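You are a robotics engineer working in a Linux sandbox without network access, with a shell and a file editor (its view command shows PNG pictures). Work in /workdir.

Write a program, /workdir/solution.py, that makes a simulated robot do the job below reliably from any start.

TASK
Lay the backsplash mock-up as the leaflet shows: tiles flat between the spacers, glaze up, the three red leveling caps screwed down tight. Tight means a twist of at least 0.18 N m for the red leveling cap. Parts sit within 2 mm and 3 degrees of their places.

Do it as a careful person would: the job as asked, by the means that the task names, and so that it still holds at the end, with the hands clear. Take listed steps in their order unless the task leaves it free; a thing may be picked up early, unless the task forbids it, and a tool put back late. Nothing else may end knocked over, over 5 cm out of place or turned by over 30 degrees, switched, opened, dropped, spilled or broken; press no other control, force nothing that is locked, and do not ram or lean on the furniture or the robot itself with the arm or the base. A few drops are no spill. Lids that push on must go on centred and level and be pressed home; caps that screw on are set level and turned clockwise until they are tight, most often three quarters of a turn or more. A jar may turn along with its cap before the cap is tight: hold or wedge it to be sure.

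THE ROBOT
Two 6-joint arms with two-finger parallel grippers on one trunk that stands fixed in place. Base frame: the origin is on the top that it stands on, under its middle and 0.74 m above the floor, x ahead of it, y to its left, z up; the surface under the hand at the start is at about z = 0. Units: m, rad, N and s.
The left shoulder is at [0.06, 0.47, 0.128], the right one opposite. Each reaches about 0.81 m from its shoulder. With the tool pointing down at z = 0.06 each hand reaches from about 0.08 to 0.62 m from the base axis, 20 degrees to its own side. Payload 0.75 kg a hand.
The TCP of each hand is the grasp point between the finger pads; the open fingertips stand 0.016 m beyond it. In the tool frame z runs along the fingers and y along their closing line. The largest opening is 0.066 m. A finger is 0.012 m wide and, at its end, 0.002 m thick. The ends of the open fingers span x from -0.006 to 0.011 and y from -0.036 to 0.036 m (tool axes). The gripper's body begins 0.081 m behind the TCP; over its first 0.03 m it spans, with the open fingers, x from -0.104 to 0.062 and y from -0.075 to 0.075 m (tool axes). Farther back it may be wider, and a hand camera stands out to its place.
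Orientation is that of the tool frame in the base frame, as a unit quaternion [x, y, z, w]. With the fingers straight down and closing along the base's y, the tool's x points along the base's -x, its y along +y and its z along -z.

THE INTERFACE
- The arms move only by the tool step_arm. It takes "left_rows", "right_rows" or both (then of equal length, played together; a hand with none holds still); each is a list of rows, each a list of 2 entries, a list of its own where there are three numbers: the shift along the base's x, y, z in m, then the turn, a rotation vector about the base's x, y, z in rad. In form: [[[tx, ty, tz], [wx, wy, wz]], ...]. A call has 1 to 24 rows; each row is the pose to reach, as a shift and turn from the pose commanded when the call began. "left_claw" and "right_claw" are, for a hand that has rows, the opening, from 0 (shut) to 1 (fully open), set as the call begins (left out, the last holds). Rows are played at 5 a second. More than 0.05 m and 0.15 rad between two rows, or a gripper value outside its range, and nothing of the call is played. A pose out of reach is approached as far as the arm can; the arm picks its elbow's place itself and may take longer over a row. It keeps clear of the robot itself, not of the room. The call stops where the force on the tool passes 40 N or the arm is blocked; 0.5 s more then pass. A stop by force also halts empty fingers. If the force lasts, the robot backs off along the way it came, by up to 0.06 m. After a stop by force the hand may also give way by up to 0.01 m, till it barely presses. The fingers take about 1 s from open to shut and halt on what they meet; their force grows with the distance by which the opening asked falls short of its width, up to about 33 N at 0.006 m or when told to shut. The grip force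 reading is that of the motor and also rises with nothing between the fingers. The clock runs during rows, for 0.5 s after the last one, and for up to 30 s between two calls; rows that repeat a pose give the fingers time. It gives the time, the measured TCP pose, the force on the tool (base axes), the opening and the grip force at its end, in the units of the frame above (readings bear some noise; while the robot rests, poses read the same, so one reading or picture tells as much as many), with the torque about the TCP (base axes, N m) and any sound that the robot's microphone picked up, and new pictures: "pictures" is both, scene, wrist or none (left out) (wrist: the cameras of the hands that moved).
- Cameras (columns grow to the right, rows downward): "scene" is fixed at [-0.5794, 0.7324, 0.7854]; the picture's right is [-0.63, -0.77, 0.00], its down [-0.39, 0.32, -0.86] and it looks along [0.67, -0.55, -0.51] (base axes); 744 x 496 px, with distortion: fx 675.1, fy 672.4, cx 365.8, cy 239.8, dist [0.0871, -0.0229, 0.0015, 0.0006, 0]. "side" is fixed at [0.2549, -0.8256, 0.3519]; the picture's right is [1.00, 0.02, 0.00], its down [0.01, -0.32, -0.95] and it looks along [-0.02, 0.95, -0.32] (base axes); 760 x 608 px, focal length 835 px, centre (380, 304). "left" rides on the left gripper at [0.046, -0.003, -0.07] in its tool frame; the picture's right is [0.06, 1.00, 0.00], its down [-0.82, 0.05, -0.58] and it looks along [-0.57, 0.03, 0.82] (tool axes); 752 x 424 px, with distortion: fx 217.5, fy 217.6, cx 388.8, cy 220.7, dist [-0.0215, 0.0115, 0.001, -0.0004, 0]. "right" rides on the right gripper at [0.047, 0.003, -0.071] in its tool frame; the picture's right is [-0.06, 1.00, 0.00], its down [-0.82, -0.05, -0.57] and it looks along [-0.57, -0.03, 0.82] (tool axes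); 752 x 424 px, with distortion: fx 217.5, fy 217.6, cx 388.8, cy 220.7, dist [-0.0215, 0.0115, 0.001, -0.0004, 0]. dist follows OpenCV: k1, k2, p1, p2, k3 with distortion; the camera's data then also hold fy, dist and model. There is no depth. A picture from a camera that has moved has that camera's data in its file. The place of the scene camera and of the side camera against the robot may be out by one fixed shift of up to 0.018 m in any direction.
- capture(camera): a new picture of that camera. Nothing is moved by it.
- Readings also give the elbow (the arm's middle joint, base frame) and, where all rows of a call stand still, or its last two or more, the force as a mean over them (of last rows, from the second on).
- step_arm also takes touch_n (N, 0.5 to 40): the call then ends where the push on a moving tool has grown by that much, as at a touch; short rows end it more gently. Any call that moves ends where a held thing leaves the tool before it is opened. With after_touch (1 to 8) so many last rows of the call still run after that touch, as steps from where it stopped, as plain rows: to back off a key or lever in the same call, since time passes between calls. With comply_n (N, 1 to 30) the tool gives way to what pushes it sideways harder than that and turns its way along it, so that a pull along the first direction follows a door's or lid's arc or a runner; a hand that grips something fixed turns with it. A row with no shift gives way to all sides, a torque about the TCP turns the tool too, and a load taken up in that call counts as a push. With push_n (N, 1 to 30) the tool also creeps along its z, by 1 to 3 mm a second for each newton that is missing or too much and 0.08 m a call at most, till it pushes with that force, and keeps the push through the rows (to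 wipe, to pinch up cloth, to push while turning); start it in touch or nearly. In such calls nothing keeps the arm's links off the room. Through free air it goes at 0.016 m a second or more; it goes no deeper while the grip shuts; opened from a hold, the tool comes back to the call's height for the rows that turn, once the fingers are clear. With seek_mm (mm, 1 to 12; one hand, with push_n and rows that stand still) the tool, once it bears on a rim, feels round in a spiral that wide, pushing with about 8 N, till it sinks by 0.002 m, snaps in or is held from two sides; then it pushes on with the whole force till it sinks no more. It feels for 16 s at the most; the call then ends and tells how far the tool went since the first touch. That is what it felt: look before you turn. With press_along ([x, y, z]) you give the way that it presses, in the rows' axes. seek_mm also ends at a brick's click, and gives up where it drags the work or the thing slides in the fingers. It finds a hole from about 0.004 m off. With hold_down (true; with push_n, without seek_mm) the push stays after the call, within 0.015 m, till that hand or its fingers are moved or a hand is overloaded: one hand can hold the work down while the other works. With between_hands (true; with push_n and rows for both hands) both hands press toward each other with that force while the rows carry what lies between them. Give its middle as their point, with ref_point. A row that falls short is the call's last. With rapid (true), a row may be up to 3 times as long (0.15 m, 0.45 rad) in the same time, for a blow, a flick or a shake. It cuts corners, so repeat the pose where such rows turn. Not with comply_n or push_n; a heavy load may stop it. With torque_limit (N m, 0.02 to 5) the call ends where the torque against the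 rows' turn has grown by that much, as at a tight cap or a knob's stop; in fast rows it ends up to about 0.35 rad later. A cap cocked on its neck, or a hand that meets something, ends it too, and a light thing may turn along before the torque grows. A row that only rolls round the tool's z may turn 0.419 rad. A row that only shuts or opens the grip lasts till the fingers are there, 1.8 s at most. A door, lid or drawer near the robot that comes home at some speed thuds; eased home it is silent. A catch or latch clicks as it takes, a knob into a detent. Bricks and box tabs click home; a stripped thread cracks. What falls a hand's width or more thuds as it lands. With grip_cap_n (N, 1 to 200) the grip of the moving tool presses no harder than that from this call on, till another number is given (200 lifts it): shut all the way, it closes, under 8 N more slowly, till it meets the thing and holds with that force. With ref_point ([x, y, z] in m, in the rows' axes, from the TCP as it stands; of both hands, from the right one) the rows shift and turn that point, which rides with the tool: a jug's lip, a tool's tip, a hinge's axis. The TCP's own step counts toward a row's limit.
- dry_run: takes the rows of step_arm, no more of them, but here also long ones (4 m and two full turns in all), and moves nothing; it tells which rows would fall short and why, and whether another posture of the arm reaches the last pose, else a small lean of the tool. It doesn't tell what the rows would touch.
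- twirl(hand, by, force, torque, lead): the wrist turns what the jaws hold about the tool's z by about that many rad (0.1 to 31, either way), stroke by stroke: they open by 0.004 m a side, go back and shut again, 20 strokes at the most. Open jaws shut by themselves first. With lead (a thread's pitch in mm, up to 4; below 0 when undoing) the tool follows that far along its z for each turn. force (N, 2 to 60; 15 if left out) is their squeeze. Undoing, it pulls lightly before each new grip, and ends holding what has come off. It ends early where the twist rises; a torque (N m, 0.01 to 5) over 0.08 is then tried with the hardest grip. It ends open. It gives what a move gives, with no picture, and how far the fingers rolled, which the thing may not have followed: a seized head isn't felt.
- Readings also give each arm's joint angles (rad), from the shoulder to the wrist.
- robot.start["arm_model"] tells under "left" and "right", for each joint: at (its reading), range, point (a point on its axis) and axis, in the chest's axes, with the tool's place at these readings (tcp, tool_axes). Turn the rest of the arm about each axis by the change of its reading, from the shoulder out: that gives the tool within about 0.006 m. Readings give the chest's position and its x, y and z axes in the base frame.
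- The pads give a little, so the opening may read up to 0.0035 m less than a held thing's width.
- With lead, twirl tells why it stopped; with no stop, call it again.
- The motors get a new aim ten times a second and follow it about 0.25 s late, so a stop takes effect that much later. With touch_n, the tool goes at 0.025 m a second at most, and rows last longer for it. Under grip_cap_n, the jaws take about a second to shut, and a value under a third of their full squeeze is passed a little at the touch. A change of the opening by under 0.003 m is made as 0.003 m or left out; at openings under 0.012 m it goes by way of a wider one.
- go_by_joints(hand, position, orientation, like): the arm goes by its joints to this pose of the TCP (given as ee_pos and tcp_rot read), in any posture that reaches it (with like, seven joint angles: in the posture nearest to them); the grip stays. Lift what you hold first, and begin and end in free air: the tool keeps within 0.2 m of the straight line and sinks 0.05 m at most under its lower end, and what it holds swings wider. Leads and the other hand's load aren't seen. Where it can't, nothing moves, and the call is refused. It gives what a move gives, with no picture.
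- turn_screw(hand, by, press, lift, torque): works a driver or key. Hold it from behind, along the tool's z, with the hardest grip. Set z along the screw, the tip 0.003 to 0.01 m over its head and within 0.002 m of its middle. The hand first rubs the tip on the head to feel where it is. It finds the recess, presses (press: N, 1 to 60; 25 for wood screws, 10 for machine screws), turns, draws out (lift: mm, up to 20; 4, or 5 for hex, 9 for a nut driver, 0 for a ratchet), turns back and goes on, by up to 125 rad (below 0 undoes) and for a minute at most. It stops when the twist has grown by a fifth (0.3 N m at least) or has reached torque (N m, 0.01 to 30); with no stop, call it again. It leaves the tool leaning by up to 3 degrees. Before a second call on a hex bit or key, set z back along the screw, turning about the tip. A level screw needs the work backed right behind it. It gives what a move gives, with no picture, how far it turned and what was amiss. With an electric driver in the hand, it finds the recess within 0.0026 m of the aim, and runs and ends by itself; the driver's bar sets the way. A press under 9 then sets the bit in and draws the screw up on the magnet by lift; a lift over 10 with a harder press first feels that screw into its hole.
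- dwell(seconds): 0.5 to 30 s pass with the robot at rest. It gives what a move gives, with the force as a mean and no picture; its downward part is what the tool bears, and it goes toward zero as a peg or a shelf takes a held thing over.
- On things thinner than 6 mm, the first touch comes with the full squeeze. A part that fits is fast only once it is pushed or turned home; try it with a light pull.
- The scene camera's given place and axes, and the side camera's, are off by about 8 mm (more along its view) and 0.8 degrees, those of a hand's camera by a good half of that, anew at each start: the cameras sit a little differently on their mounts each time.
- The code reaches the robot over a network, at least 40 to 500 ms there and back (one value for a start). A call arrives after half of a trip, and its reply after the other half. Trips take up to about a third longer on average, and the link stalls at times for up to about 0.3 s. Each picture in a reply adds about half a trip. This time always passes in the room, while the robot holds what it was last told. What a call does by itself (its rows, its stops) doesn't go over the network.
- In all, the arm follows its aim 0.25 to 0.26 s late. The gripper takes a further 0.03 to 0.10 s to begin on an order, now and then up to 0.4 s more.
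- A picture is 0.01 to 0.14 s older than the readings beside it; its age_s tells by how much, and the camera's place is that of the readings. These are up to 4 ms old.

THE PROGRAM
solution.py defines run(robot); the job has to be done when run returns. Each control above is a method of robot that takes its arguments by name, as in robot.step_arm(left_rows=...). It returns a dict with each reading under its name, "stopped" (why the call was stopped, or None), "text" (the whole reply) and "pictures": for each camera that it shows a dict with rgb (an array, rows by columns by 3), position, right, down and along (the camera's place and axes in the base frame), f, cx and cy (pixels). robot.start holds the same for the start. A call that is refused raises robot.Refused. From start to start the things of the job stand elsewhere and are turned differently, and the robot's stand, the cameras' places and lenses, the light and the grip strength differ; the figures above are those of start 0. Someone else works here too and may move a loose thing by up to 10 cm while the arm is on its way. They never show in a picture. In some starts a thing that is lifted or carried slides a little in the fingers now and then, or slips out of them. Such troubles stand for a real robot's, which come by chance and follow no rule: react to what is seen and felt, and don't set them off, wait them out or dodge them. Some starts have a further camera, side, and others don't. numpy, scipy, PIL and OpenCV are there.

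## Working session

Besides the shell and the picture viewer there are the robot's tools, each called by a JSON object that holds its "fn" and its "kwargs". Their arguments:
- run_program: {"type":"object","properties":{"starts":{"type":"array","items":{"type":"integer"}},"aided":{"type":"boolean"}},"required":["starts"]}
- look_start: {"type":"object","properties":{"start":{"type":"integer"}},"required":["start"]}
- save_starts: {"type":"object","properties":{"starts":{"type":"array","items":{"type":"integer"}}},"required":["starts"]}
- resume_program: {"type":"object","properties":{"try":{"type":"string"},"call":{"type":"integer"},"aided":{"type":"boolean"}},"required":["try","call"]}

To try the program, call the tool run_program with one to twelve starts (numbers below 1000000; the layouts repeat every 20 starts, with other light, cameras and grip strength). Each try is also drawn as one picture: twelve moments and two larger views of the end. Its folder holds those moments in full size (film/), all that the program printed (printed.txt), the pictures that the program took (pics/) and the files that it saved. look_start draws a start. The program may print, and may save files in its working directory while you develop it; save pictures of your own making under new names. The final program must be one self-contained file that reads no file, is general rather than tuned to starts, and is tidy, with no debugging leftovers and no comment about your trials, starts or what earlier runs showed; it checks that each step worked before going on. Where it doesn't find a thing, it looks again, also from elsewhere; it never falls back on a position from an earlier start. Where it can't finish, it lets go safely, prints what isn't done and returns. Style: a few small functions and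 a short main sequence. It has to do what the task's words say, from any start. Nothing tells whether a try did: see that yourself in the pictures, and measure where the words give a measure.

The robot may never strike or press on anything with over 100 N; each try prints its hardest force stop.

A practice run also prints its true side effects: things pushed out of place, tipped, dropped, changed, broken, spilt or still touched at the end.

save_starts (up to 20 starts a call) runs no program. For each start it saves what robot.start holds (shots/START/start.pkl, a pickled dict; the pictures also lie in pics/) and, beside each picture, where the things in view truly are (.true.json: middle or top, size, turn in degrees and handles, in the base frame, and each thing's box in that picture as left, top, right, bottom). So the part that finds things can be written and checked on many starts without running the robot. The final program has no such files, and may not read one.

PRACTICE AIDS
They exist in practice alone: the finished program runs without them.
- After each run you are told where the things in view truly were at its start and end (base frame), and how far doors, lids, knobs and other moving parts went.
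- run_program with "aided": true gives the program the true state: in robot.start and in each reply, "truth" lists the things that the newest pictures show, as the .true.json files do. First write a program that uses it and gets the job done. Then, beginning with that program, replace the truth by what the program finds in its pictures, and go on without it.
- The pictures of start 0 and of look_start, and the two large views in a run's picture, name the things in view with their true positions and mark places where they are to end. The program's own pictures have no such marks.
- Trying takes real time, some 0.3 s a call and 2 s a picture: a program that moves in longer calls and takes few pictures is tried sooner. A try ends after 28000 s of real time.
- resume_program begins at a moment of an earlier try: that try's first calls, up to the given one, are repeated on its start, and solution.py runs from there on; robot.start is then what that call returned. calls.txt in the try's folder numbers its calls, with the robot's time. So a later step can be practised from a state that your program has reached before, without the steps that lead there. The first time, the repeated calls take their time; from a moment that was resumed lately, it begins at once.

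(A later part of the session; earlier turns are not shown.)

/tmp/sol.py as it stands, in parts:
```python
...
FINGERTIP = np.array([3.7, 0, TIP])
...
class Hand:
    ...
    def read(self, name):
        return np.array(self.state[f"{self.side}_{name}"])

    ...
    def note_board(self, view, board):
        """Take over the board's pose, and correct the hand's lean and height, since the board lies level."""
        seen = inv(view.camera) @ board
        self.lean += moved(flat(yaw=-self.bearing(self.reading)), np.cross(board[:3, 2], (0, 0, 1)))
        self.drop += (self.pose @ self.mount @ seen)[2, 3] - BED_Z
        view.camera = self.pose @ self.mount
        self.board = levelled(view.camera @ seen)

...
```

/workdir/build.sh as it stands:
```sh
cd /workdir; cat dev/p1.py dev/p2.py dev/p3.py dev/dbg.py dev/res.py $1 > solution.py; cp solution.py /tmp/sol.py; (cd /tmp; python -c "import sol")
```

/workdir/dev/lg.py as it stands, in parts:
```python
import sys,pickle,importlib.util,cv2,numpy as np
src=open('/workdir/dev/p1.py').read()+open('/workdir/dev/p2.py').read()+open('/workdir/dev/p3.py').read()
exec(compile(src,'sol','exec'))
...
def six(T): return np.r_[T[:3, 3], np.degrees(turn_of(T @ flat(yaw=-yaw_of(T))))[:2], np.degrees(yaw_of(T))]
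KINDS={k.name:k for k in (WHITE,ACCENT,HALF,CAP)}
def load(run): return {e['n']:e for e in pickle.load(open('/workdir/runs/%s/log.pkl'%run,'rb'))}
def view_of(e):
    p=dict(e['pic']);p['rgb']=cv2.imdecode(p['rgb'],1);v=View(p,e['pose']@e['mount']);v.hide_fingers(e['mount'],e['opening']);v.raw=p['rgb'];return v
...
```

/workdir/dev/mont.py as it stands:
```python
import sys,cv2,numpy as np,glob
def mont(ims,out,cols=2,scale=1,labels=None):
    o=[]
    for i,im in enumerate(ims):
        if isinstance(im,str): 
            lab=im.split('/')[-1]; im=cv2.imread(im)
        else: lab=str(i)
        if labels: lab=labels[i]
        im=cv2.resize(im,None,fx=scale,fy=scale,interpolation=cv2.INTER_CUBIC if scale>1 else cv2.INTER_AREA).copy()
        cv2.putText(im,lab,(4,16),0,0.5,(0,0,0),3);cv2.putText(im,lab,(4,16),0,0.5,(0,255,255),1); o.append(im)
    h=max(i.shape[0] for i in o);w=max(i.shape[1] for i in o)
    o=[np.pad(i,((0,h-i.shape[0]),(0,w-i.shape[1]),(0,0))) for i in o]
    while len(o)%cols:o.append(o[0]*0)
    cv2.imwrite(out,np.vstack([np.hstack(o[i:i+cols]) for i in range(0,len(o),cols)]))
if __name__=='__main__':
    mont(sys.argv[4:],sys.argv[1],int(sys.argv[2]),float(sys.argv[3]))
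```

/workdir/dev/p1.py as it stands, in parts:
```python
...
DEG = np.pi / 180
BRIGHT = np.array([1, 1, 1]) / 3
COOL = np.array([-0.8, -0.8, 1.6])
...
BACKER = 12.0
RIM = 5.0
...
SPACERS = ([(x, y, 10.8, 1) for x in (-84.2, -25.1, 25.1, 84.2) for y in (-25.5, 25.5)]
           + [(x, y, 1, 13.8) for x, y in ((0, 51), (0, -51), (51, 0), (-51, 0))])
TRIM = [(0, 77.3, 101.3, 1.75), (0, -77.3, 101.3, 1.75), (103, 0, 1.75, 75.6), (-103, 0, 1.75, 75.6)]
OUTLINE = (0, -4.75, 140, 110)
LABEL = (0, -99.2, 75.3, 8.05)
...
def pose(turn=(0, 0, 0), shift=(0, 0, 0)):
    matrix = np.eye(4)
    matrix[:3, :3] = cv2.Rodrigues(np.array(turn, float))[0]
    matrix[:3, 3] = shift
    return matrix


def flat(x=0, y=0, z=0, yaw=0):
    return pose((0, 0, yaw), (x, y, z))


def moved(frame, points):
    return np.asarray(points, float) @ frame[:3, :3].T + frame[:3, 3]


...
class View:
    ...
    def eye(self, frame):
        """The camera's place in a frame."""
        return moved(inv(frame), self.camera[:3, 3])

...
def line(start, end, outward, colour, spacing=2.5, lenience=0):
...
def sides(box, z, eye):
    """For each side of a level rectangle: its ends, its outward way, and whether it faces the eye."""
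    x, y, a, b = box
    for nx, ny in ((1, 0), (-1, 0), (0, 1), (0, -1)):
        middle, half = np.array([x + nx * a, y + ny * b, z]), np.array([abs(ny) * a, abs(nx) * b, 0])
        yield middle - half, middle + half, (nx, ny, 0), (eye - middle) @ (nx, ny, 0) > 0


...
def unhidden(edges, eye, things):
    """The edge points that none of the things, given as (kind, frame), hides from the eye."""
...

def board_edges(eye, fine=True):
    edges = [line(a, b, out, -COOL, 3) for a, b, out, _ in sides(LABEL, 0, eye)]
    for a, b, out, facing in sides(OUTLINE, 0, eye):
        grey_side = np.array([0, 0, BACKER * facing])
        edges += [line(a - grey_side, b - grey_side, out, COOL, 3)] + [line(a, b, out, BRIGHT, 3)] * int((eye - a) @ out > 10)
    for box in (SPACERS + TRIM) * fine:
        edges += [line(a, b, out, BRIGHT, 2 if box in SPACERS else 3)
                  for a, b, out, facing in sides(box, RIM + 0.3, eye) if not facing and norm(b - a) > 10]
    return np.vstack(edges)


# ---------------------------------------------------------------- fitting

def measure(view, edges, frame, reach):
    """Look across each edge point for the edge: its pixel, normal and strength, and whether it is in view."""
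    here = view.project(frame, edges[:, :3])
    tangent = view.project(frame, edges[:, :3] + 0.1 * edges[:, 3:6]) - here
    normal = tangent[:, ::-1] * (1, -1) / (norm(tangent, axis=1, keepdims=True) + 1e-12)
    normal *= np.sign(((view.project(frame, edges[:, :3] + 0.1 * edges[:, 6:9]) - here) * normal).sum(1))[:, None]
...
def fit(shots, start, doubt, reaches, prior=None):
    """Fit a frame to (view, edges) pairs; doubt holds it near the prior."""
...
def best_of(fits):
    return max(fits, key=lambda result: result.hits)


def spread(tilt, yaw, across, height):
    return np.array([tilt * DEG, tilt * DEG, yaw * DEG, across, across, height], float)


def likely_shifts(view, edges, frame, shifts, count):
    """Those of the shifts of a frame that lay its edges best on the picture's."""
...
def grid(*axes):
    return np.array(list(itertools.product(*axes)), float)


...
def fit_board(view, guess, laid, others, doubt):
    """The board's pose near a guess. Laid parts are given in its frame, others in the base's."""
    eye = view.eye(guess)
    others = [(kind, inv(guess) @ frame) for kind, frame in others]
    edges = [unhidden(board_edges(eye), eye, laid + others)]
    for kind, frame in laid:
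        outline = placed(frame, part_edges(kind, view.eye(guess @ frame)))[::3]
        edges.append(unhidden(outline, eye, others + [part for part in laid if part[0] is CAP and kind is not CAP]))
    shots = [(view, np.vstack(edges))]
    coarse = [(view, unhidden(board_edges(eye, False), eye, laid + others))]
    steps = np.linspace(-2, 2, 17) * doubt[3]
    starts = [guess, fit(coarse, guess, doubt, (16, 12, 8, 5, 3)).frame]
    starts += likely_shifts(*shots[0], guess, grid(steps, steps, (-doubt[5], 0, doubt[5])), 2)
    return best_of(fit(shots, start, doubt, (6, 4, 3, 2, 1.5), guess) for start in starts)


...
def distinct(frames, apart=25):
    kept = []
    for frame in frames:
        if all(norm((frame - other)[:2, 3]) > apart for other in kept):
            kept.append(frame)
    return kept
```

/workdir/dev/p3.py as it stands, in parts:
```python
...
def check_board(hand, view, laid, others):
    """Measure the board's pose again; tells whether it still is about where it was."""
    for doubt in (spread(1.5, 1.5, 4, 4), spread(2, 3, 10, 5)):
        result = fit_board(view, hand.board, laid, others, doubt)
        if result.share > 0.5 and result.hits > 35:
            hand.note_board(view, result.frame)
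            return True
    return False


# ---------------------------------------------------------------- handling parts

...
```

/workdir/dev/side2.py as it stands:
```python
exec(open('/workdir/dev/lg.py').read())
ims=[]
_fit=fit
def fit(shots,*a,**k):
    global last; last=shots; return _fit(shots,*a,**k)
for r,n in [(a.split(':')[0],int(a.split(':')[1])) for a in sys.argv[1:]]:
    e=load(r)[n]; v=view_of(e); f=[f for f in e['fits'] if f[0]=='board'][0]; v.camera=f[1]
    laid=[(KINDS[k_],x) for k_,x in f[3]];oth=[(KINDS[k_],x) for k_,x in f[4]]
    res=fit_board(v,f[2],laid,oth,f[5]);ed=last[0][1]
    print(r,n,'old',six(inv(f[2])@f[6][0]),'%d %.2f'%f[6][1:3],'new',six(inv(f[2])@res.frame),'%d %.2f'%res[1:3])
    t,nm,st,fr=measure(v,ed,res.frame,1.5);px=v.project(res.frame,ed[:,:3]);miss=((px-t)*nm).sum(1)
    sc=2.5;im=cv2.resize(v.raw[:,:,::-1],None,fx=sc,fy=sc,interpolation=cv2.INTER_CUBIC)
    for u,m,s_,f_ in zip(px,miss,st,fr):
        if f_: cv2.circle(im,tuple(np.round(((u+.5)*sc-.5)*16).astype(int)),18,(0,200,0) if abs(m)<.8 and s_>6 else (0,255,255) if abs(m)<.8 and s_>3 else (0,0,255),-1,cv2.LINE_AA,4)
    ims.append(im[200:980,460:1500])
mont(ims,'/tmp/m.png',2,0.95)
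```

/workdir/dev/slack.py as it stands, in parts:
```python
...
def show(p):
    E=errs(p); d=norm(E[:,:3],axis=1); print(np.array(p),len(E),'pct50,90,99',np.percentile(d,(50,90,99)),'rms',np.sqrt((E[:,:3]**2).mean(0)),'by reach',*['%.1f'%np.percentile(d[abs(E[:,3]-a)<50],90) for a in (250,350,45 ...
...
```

View /tmp/m.png

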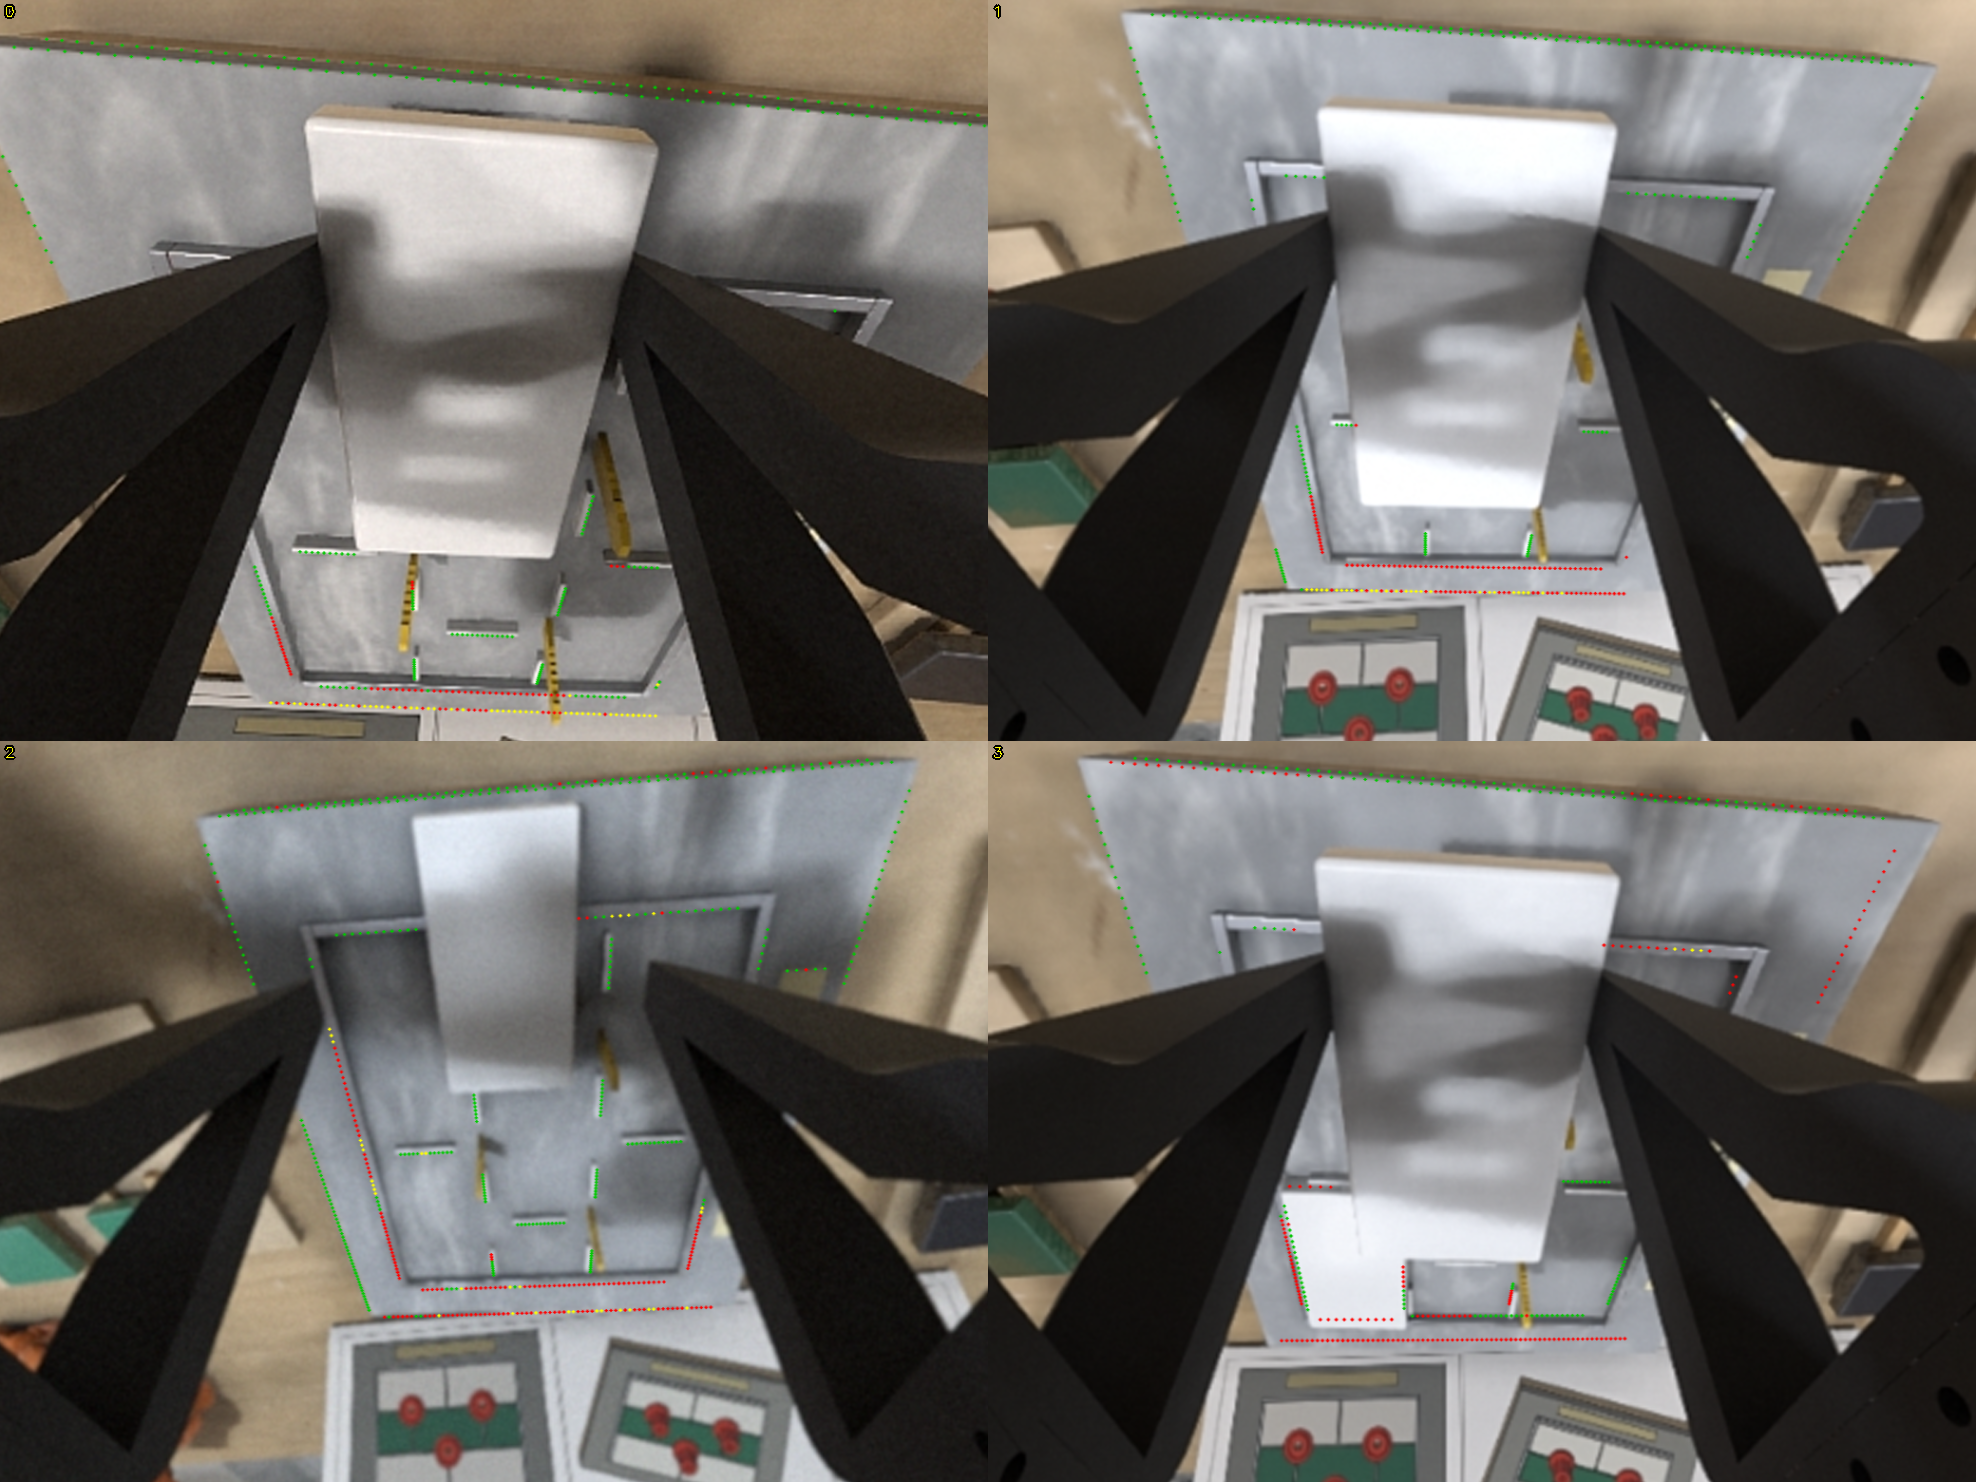

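```bash
cd /workdir; cat > dev/bench_make.py <<'E'
exec(open('/workdir/dev/lg.py').read())
import glob,os
rng=np.random.default_rng(0);cases=[];D=[]
for r in sorted(glob.glob('/workdir/runs/02[23]*')):
    L=load(os.path.basename(r))
    for n,e in L.items():
        F=[f for f in e['fits'] if f[0]=='board']
        if not F or F[0][5][3]==8: continue
        f=F[-1]; tip=moved(e['pose'],FINGERTIP)
        D.append(np.r_[moved(inv(f[6][0]),tip)-moved(inv(f[2]),tip),six(inv(f[2])@f[6][0])[3:]])
        if F[0][6][2]<0.68 or rng.random()<0.06: cases.append((r[14:],n,e,f))
D=np.array(D);print(len(D),len(cases));print(np.percentile(abs(D),(50,90,99,100),axis=0))
out=[]
for r,n,e,f in cases:
    v=view_of(e);v.camera=f[1];laid=[(KINDS[k],x) for k,x in f[3]];oth=[(KINDS[k],x) for k,x in f[4]]
    best=fit_board(v,f[6][0],laid,oth,spread(2,3,6,5))
    for i in range(6):
        g=f[6][0]@pose(rng.normal(size=3)*DEG*(1,1,.5),rng.normal(size=3)*(2,2,2))
        res=fit_board(v,g,laid,oth,spread(2,3,4,5))
        if res.share>best.share: best=res
    best=fit_board(v,best.frame,laid,oth,spread(2,3,1,5))
    out.append((r,n,e,f,tuple(best)))
    d=six(inv(f[6][0])@best.frame)
    if abs(d[:3]).max()>1.5: print(r,n,'%.2f -> %.2f'%(f[6][2],best.share),d,flush=True)
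pickle.dump(out,open('/tmp/bench.pkl','wb'))
print(np.percentile([o[4][2] for o in out],(0,5,25,50))*100)
E
time python dev/bench_make.py
```

```text
1640 157
[[ 0.3  0.4  0.3  0.1  0.1  0.1]
 [ 1.6  2.2  0.8  0.4  0.4  0.4]
 [ 6.0  7.2  2.0  0.6  0.8  1.4]
 [11.0 17.9  7.0  0.9  2.1  2.2]]
022_start24 23 0.58 -> 0.98 [ 6.3 -2.6 -3.4 -0.4 -0.0  0.1]
022_start26 13 0.63 -> 0.92 [-4.6  0.4 -1.0 -0.0 -0.6 -0.3]
022_start38 8 0.57 -> 0.70 [-1.1  3.5  4.9  0.3  0.7 -0.0]
022_start38 24 0.55 -> 0.68 [-1.1 -4.9  5.5  0.5  0.5 -0.1]
023_start22 22 0.63 -> 0.74 [-1.6 -0.2 -0.6  0.0 -0.2  0.0]
023_start25 8 0.55 -> 0.65 [-2.8  0.5 -2.4  0.5  0.9 -0.1]
023_start26 13 0.62 -> 0.92 [-4.5  0.5 -1.0 -0.1 -0.7 -0.3]
023_start28 26 0.71 -> 0.79 [-1.6 -0.1 -0.1  0.0 -0.1  0.0]
023_start30 71 0.66 -> 0.77 [ 1.5  0.0 -0.3  0.2  0.2  0.1]
023_start32 17 0.56 -> 0.67 [-0.9 -0.5  3.0 -0.3  2.2  0.1]
023_start32 33 0.53 -> 0.62 [-0.9 -0.0  3.3 -0.1  2.0  0.1]
023_start32 34 0.50 -> 0.59 [-0.3 -3.6  5.7 -0.3  0.6  0.1]
[59.0 63.4 68.7 76.8]
real	5m41.291s
user	5m39.300s
sys	0m19.947s
```

```bash
cd /workdir; grep -n "BACKER" dev/p1.py; ls -la /tmp/bench.pkl; python dev/side2.py 023_start25:8 023_start22:8 023_start32:34 023_start25:7
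```

```text
30:BACKER = 12.0
211:        grey_side = np.array([0, 0, BACKER * facing])
-rw-r--r-- 1 agent agent 67897852 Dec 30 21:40 /tmp/bench.pkl
023_start25 8 old [ 0.6 -2.9 -5.0 -0.2 -0.7 -0.2] 183 0.55 new [-0.6  1.0  0.1 -0.0  0.1 -0.2] 246 0.60
023_start22 8 old [ 0.3 -0.5  0.3 -0.2  0.2  0.5] 163 0.57 new [-1.0 -0.6 -0.1 -0.1  0.0  0.5] 263 0.71
023_start32 34 old [ 0.5  0.1 -0.6  0.2  0.8  0.3] 151 0.50 new [-1.0  3.1 -2.9  0.3  1.8  0.4] 203 0.54
023_start25 7 old [ 1.9 -1.6 -0.5  0.4  0.1 -0.6] 215 0.63 new [ 1.2 -1.4 -0.6  0.3  0.1 -0.6] 332 0.76
```

View /tmp/m.png

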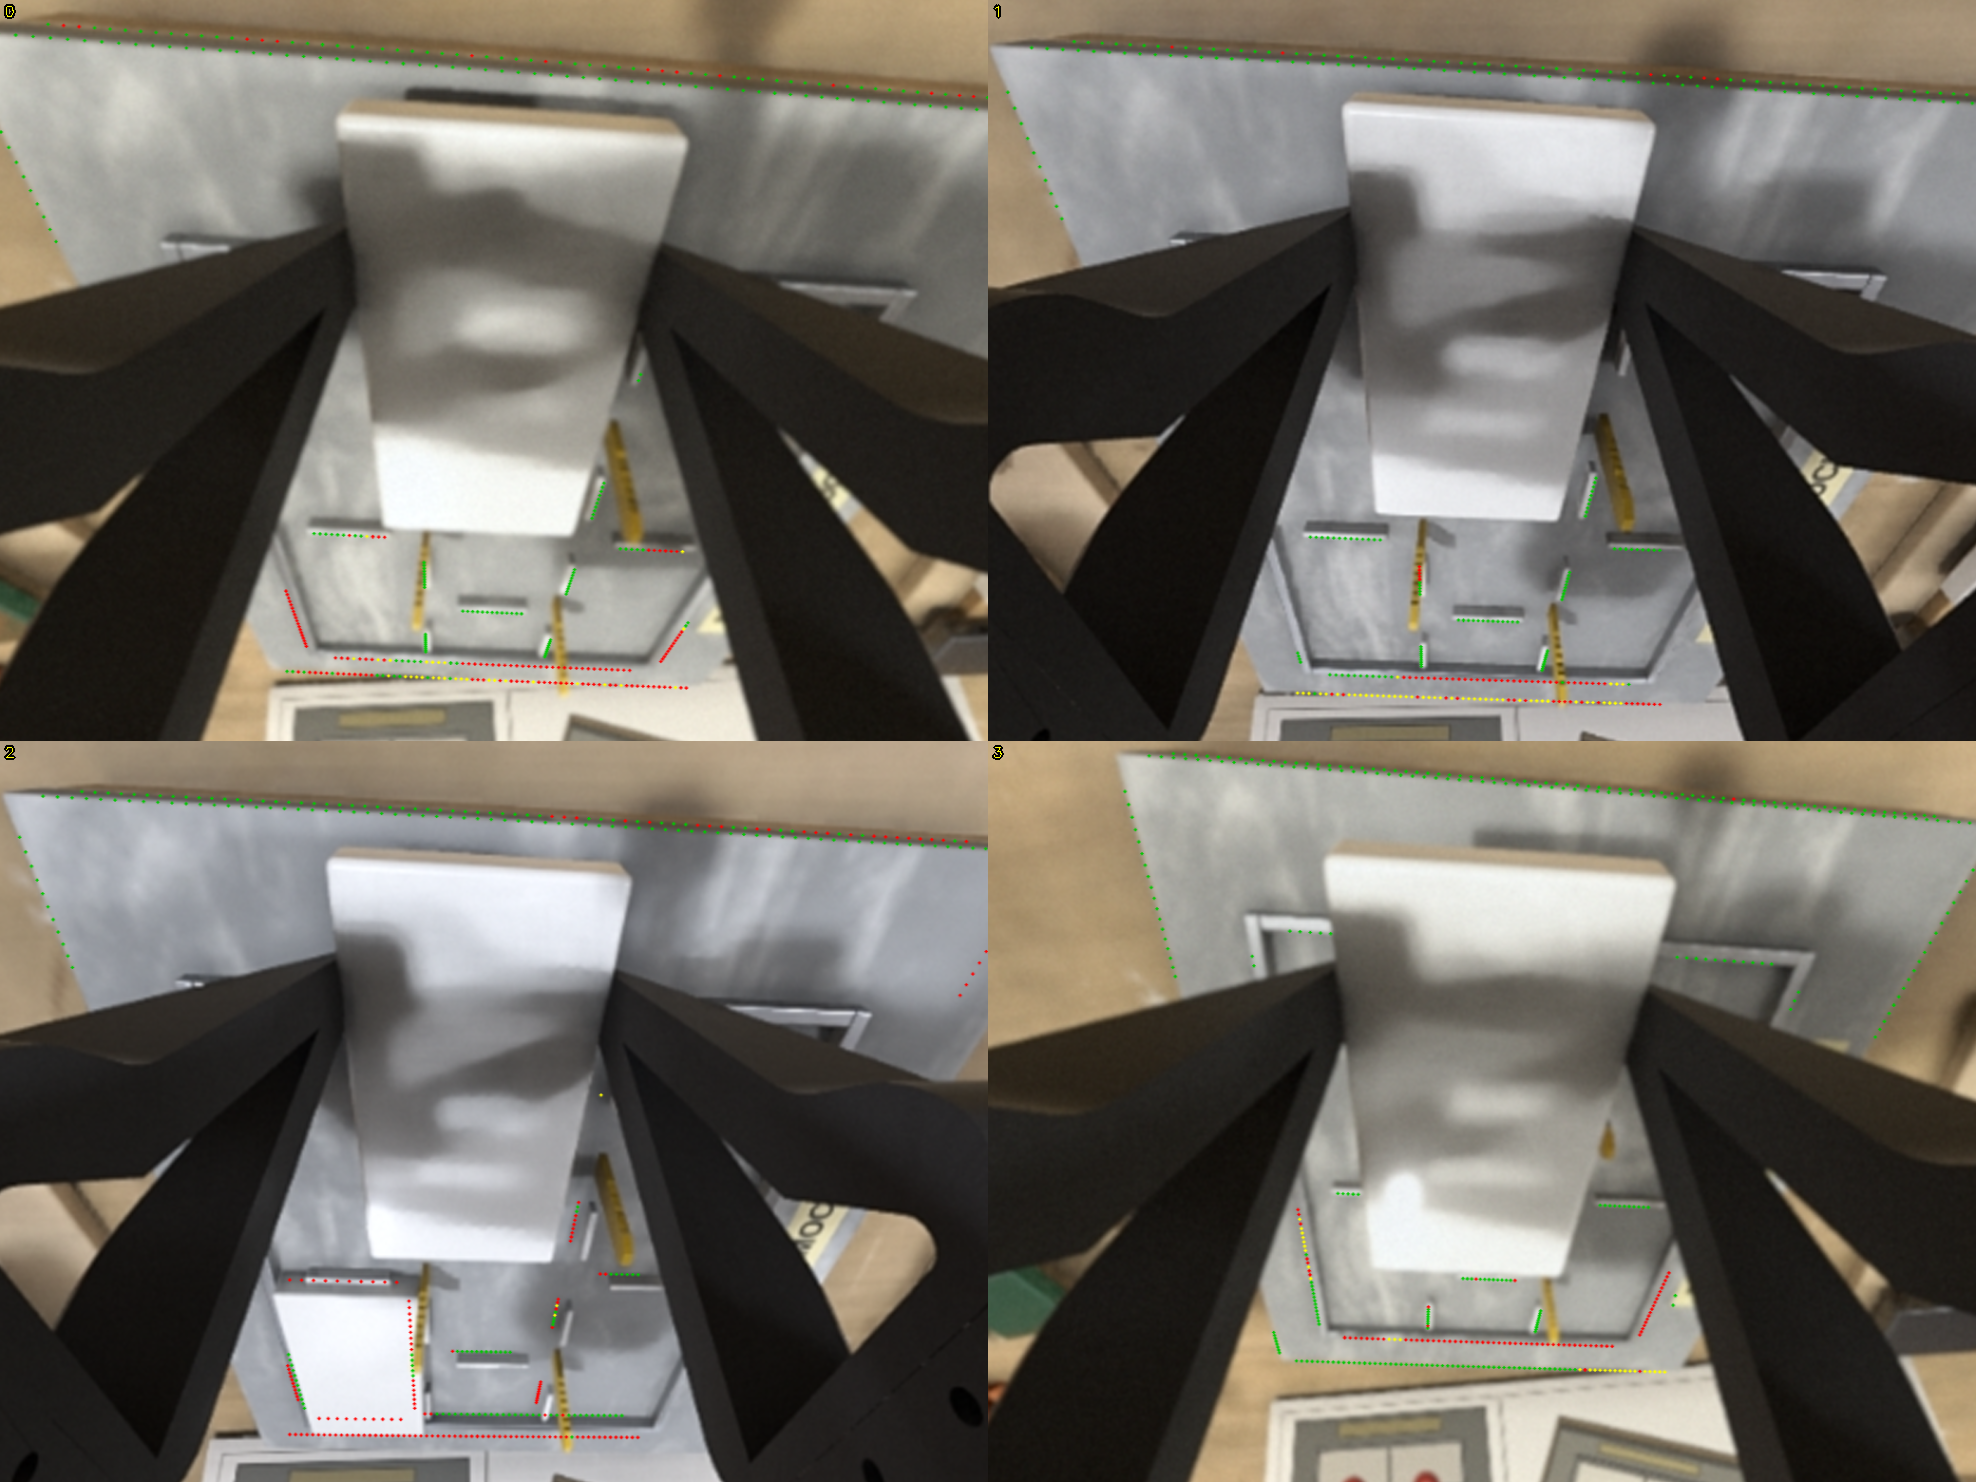

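```bash
cd /workdir; cat > dev/bench.py <<'E'
exec(open('/workdir/dev/lg.py').read())
import time
variant=sys.argv[1]
_be=board_edges
if variant!='base':
    lim=float(sys.argv[2]);both=variant=='both'
    def board_edges(eye,fine=True):
        edges=[_be(eye,fine)]
        for box in (SPACERS+TRIM)*fine:
            for a,b,out,facing in sides(box,0,eye):
                if norm(b-a)>10 and (eye-a)@out*RIM*217/norm(eye-(a+b)/2)**2>lim:
                    edges.append(line(a,b,out,-BRIGHT,3))
                    if both: edges.append(line(a+(0,0,RIM+.3),b+(0,0,RIM+.3),out,BRIGHT,3))
        return np.vstack(edges)
def check(v,g,laid,oth):
    fits=[fit_board(v,g,laid,oth,spread(1.5,1.5,4,4))]
    if fits[0].share<0.8: fits.append(fit_board(v,g,laid,oth,spread(2,3,10,5)))
    return fits[0],best_of(fits)
B=pickle.load(open('/tmp/bench.pkl','rb'));rng=np.random.default_rng(1);R=[];S=[];E=[]
for r,n,e,f,best in B:
    v=view_of(e);v.camera=f[1];laid=[(KINDS[k],x) for k,x in f[3]];oth=[(KINDS[k],x) for k,x in f[4]]
    tip=moved(e['pose'],FINGERTIP);ref=fit(( [(v,unhidden(board_edges(v.eye(best[0])),v.eye(best[0]),laid+[(k,inv(best[0])@x) for k,x in oth]))]),best[0],spread(2,2,4,4),(2,1.5))
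    ref=check(v,best[0],laid,oth)[0];S.append(ref.share);E.append(moved(inv(ref.frame),tip)-moved(inv(best[0]),tip))
    if norm(E[-1])>1.5: print('ref moved',r,n,E[-1],'%.2f'%ref.share,flush=True)
    for i in range(2):
        g=ref.frame@pose(rng.normal(size=3)*DEG*(.5,.5,.8),rng.normal(size=3)*(5,6,2))
        a,b=check(v,g,laid,oth)
        d=[norm(moved(inv(x.frame),tip)-moved(inv(ref.frame),tip)) for x in (a,b)];R.append(d+[a.share,b.share,ref.share])
        if d[1]>1.5: print(r,n,'err %.1f share %.2f (ref %.2f)'%(d[1],b.share,ref.share),six(inv(ref.frame)@g),flush=True)
R=np.array(R);print(variant,'wrong first',(R[:,0]>1.5).sum(),'wrong best',(R[:,1]>1.5).sum(),'of',len(R),'ref share',np.percentile(S,(0,5,25,50))*100,'ref shift',np.percentile(np.abs(E),(50,90,99),axis=0))
E
export OMP_NUM_THREADS=1 OPENBLAS_NUM_THREADS=1; python dev/bench.py base > /tmp/b1.txt & python dev/bench.py both 1.8 > /tmp/b2.txt; wait; cat /tmp/b1.txt /tmp/b2.txt
```

```text
022_start26 7 err 6.5 share 0.62 (ref 0.66) [ 9.3 -5.8 -0.6 -0.3 -0.0 -1.0]
022_start27 8 err 8.4 share 0.70 (ref 0.72) [ 2.0 -2.4 -4.0 -0.6 -0.4  0.3]
022_start29 49 err 3.8 share 0.64 (ref 0.66) [-3.5  0.8 -0.6 -0.3 -0.1 -0.4]
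022_start29 73 err 31.3 share 0.63 (ref 0.67) [-8.4  5.1  0.8 -0.3  0.4 -0.0]
022_start29 73 err 3.6 share 0.64 (ref 0.67) [-5.3  3.4 -1.0  0.4 -0.2  0.7]
022_start38 8 err 4.8 share 0.54 (ref 0.70) [13.6 11.1 -0.4 -0.4  0.2 -0.3]
023_start22 8 err 7.9 share 0.69 (ref 0.71) [ 1.5 -0.2 -0.4 -0.6 -0.0 -0.4]
023_start32 17 err 4.5 share 0.54 (ref 0.67) [ 3.9 -0.0 -0.7  0.4  0.8  1.0]
023_start32 17 err 6.8 share 0.62 (ref 0.67) [-1.5 10.1 -2.3  0.3  0.2  0.2]
023_start32 34 err 9.0 share 0.37 (ref 0.59) [-13.2   4.3  -0.4  -0.3   0.3   1.9]
023_start32 45 err 6.3 share 0.60 (ref 0.66) [ 0.4 15.9 -3.8  1.0 -0.3  0.4]
base wrong first 19 wrong best 11 of 314 ref share [58.0 63.6 68.6 76.9] ref shift [[0.0 0.0 0.0]
 [0.0 0.0 0.0]
 [0.2 0.1 0.1]]
022_start29 49 err 3.8 share 0.61 (ref 0.66) [-3.5  0.8 -0.6 -0.3 -0.1 -0.4]
022_start29 73 err 31.5 share 0.57 (ref 0.67) [-8.4  5.1  0.8 -0.3  0.4 -0.0]
022_start29 73 err 3.6 share 0.64 (ref 0.67) [-5.3  3.4 -1.0  0.4 -0.2  0.7]
022_start38 30 err 5.0 share 0.47 (ref 0.64) [-2.8 -3.3 -1.3 -0.4 -0.7 -1.4]
ref moved 023_start25 8 [-1.3 -3.5 -7.7] 0.64
023_start32 18 err 9.4 share 0.67 (ref 0.50) [ 7.2  7.5  1.5 -0.0 -0.3  0.8]
both wrong first 19 wrong best 5 of 314 ref share [50.0 60.7 70.2 76.6] ref shift [[0.0 0.0 0.0]
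 [0.1 0.2 0.1]
 [0.8 0.6 0.3]]
```

```bash
cd /workdir; python - <<'E'
s=open('dev/p1.py').read()
old=s[s.index("def board_edges"):s.index("# ---------------------------------------------------------------- fitting")]
new='''def board_edges(eye, fine=True):
    """The label, the grey board's outline, and the spacers and trim with those of their dark sides that show."""
    edges = [line(a, b, out, -COOL, 3) for a, b, out, _ in sides(LABEL, 0, eye)]
    for a, b, out, facing in sides(OUTLINE, 0, eye):
        grey_side = np.array([0, 0, BACKER * facing])
        edges.append(line(a - grey_side, b - grey_side, out, COOL, 3))
        if (eye - a) @ out > 10:
            edges.append(line(a, b, out, BRIGHT, 3))
    for box in (SPACERS + TRIM) * fine:
        for a, b, out, facing in sides(box, 0, eye):
            top, shows = np.array([0, 0, RIM + 0.3]), (eye - a) @ out > norm(eye - (a + b) / 2) ** 2 / 600
            if norm(b - a) > 10 and (shows or not facing):
                edges.append(line(a + top, b + top, out, BRIGHT, 2 if box in SPACERS and not facing else 3))
                edges += [line(a, b, out, -BRIGHT, 3)] * int(shows)
    return np.vstack(edges)


'''
s=s.replace(old,new);open('dev/p1.py','w').write(s)
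E
python dev/side2.py 022_start29:49 022_start29:73 022_start38:30 023_start32:18
```

```text
022_start29 49 old [-0.5 -1.5 -0.7 -0.5 -0.1 -0.2] 250 0.67 new [-0.5 -1.5 -0.6 -0.5 -0.1 -0.2] 287 0.66
022_start29 73 old [-0.8  2.2 -0.5 -0.1 -0.1  1.6] 249 0.68 new [-0.7  2.2 -0.4 -0.1 -0.2  1.6] 292 0.68
022_start38 30 old [ 0.8 -0.6  0.6 -0.1  0.0  0.3] 198 0.65 new [ 0.8 -0.5  0.6 -0.1 -0.0  0.3] 241 0.64
023_start32 18 old [-0.1 -4.8 -2.9  0.1  2.1  0.4] 201 0.64 new [-0.0 -1.9  3.6 -0.0  2.2  0.5] 332 0.62
```

View /tmp/m.png

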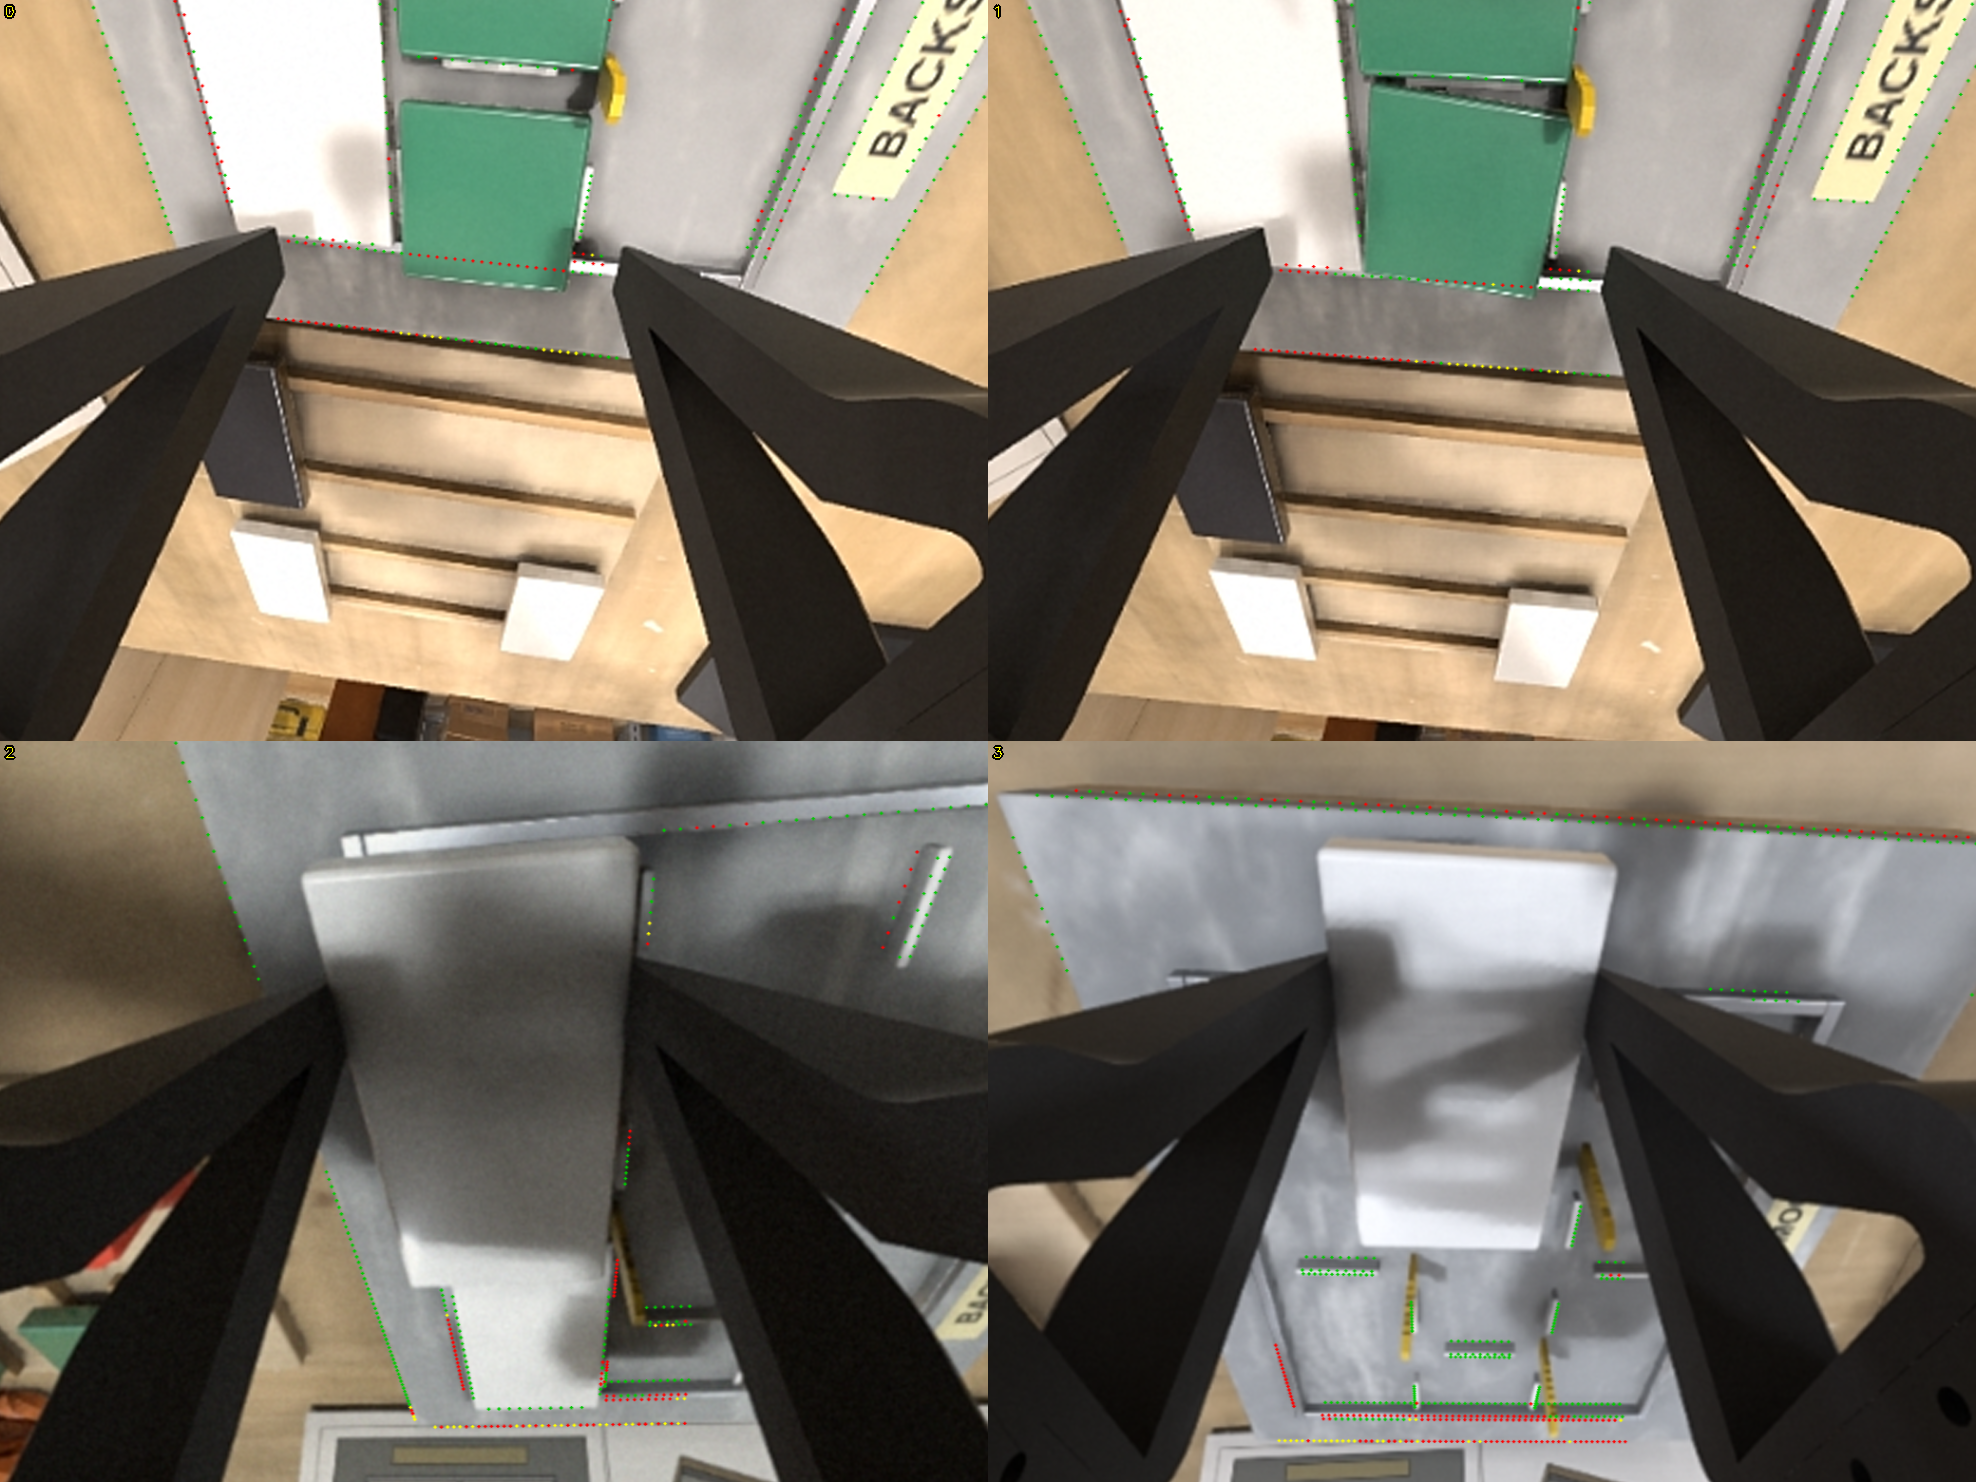

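```bash
cd /workdir; python - <<'E'
s=open('dev/p1.py').read()
old='''    starts += likely_shifts(*shots[0], guess, grid(steps, steps, (-doubt[5], 0, doubt[5])), 2)
    return best_of(fit(shots, start, doubt, (6, 4, 3, 2, 1.5), guess) for start in starts)
'''
new='''    starts += distinct(likely_shifts(*shots[0], guess, grid(steps, steps, (-doubt[5], 0, doubt[5])), 60), 2.5)[:3]
    best = best_of(fit(shots, start, doubt, (6, 4, 3, 2, 1.5), guess) for start in starts)
    starts = [best.frame @ flat(*shift) for shift in ((3, 0), (-3, 0), (0, 3), (0, -3))]
    return best_of([best] + [fit(shots, start, doubt, (3, 3, 2, 1.5), guess) for start in starts if best.share < 0.8])
'''
assert old in s
open('dev/p1.py','w').write(s.replace(old,new))
s=open('dev/p3.py').read()
old=s[s.index("    for doubt in (spread(1.5, 1.5, 4, 4), spread(2, 3, 10, 5)):"):s.index("# ---------------------------------------------------------------- handling parts")]
new='''    best = fit_board(view, hand.board, laid, others, spread(1.5, 1.5, 4, 4))
    if best.share < 0.8:
        wide = fit_board(view, hand.board, laid, others, spread(2, 3, 10, 5))
        best = wide if wide.hits > 1.03 * best.hits else best
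    if best.share > 0.5 and best.hits > 35:
        hand.note_board(view, best.frame)
        return True
    return False


'''
open('dev/p3.py','w').write(s.replace(old,new))
E
sed -i 's/return fits\[0\],best_of(fits)/return fits[0],(fits[-1] if fits[-1].hits>1.03*fits[0].hits else fits[0])/; s/ref=check(v,best\[0\],laid,oth)\[0\]/ref=check(v,best[0],laid,oth)[1]/; s/^for r,n,e,f,best in B:/for r,n,e,f,best in B[int(sys.argv[2])::2]:/' dev/bench.py
export OMP_NUM_THREADS=1 OPENBLAS_NUM_THREADS=1; time (python dev/bench.py base 0 > /tmp/b1.txt & python dev/bench.py base 1 > /tmp/b2.txt; wait); cat /tmp/b1.txt /tmp/b2.txt
```

```text
022_start29 61 err 31.4 share 0.57 (ref 0.68) [-5.9  3.8  2.6 -0.8  0.4 -0.5]
023_start28 33 err 1.7 share 0.54 (ref 0.66) [ 6.6  4.8  0.5 -0.4 -0.8  0.8]
023_start28 33 err 1.7 share 0.51 (ref 0.66) [ 4.5  6.3  1.9 -0.0  0.1 -0.6]
base wrong first 3 wrong best 3 of 158 ref share [57.8 63.4 70.8 77.0] ref shift [[0.0 0.0 0.0]
 [0.1 0.2 0.1]
 [0.5 0.5 0.2]]
022_start29 73 err 31.6 share 0.57 (ref 0.68) [-5.9  3.8  2.6 -0.8  0.4 -0.5]
ref moved 023_start25 8 [-1.4 -3.5 -7.8] 0.64
ref moved 023_start32 18 [-0.7 -3.2 -8.9] 0.63
base wrong first 4 wrong best 1 of 156 ref share [58.8 60.6 68.8 76.5] ref shift [[0.0 0.0 0.0]
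 [0.3 0.2 0.1]
 [1.1 3.2 8.0]]
real	2m49.210s
user	5m12.939s
sys	0m13.796s
```

```bash
cd /workdir; python - <<'E'
s=open('dev/p3.py').read()
old="    if best.share > 0.5 and best.hits > 35:\n"
new="    if best.share > 0.5 and best.hits > 35 and norm((best.frame - hand.board)[:2, 3]) < 25:\n"
if old in s: open('dev/p3.py','w').write(s.replace(old,new))
E
sed -n '/^def check_board/,/^# ---/p' dev/p3.py
cat > dev/firsts.py <<'E'
exec(open('/workdir/dev/lg.py').read())
import glob,os
R=[]
for r in sorted(glob.glob('/workdir/runs/02[23]*')):
    L=load(os.path.basename(r));k=0
    for n,e in L.items():
        F=[f for f in e['fits'] if f[0]=='board']
        if not F or F[0][5][3]!=8 or k>=3: continue
        k+=1;v=view_of(e);v.camera=F[0][1]
        fs=[fit_board(v,f[2],[(KINDS[k_],x) for k_,x in f[3]],[(KINDS[k_],x) for k_,x in f[4]],f[5]) for f in F[:2]]
        w,b=sorted(fs,key=lambda x:x.hits);o=max(F[:2],key=lambda f:f[6][1])
        R.append((b.share,b.hits,b.hits/w.hits,norm((b.frame-o[6][0])[:3,3]),o[6][2]))
R=np.array(R);print(len(R));print(np.round(np.percentile(R,(0,5,50,100),axis=0),2).tolist())
E
OMP_NUM_THREADS=1 python dev/firsts.py; sh build.sh
```

```text
def check_board(hand, view, laid, others):
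    """Measure the board's pose again; tells whether it still is about where it was."""
    best = fit_board(view, hand.board, laid, others, spread(1.5, 1.5, 4, 4))
    if best.share < 0.8:
        wide = fit_board(view, hand.board, laid, others, spread(2, 3, 10, 5))
        best = wide if wide.hits > 1.03 * best.hits else best
    if best.share > 0.5 and best.hits > 35 and norm((best.frame - hand.board)[:2, 3]) < 25:
        hand.note_board(view, best.frame)
        return True
    return False


# ---------------------------------------------------------------- handling parts
58
[[0.74, 603.6, 1.39, 0.01, 0.66], [0.78, 606.56, 1.41, 0.02, 0.71], [0.83, 684.15, 1.6, 0.09, 0.82], [0.95, 848.5, 2.17, 1.1, 0.95]]
```

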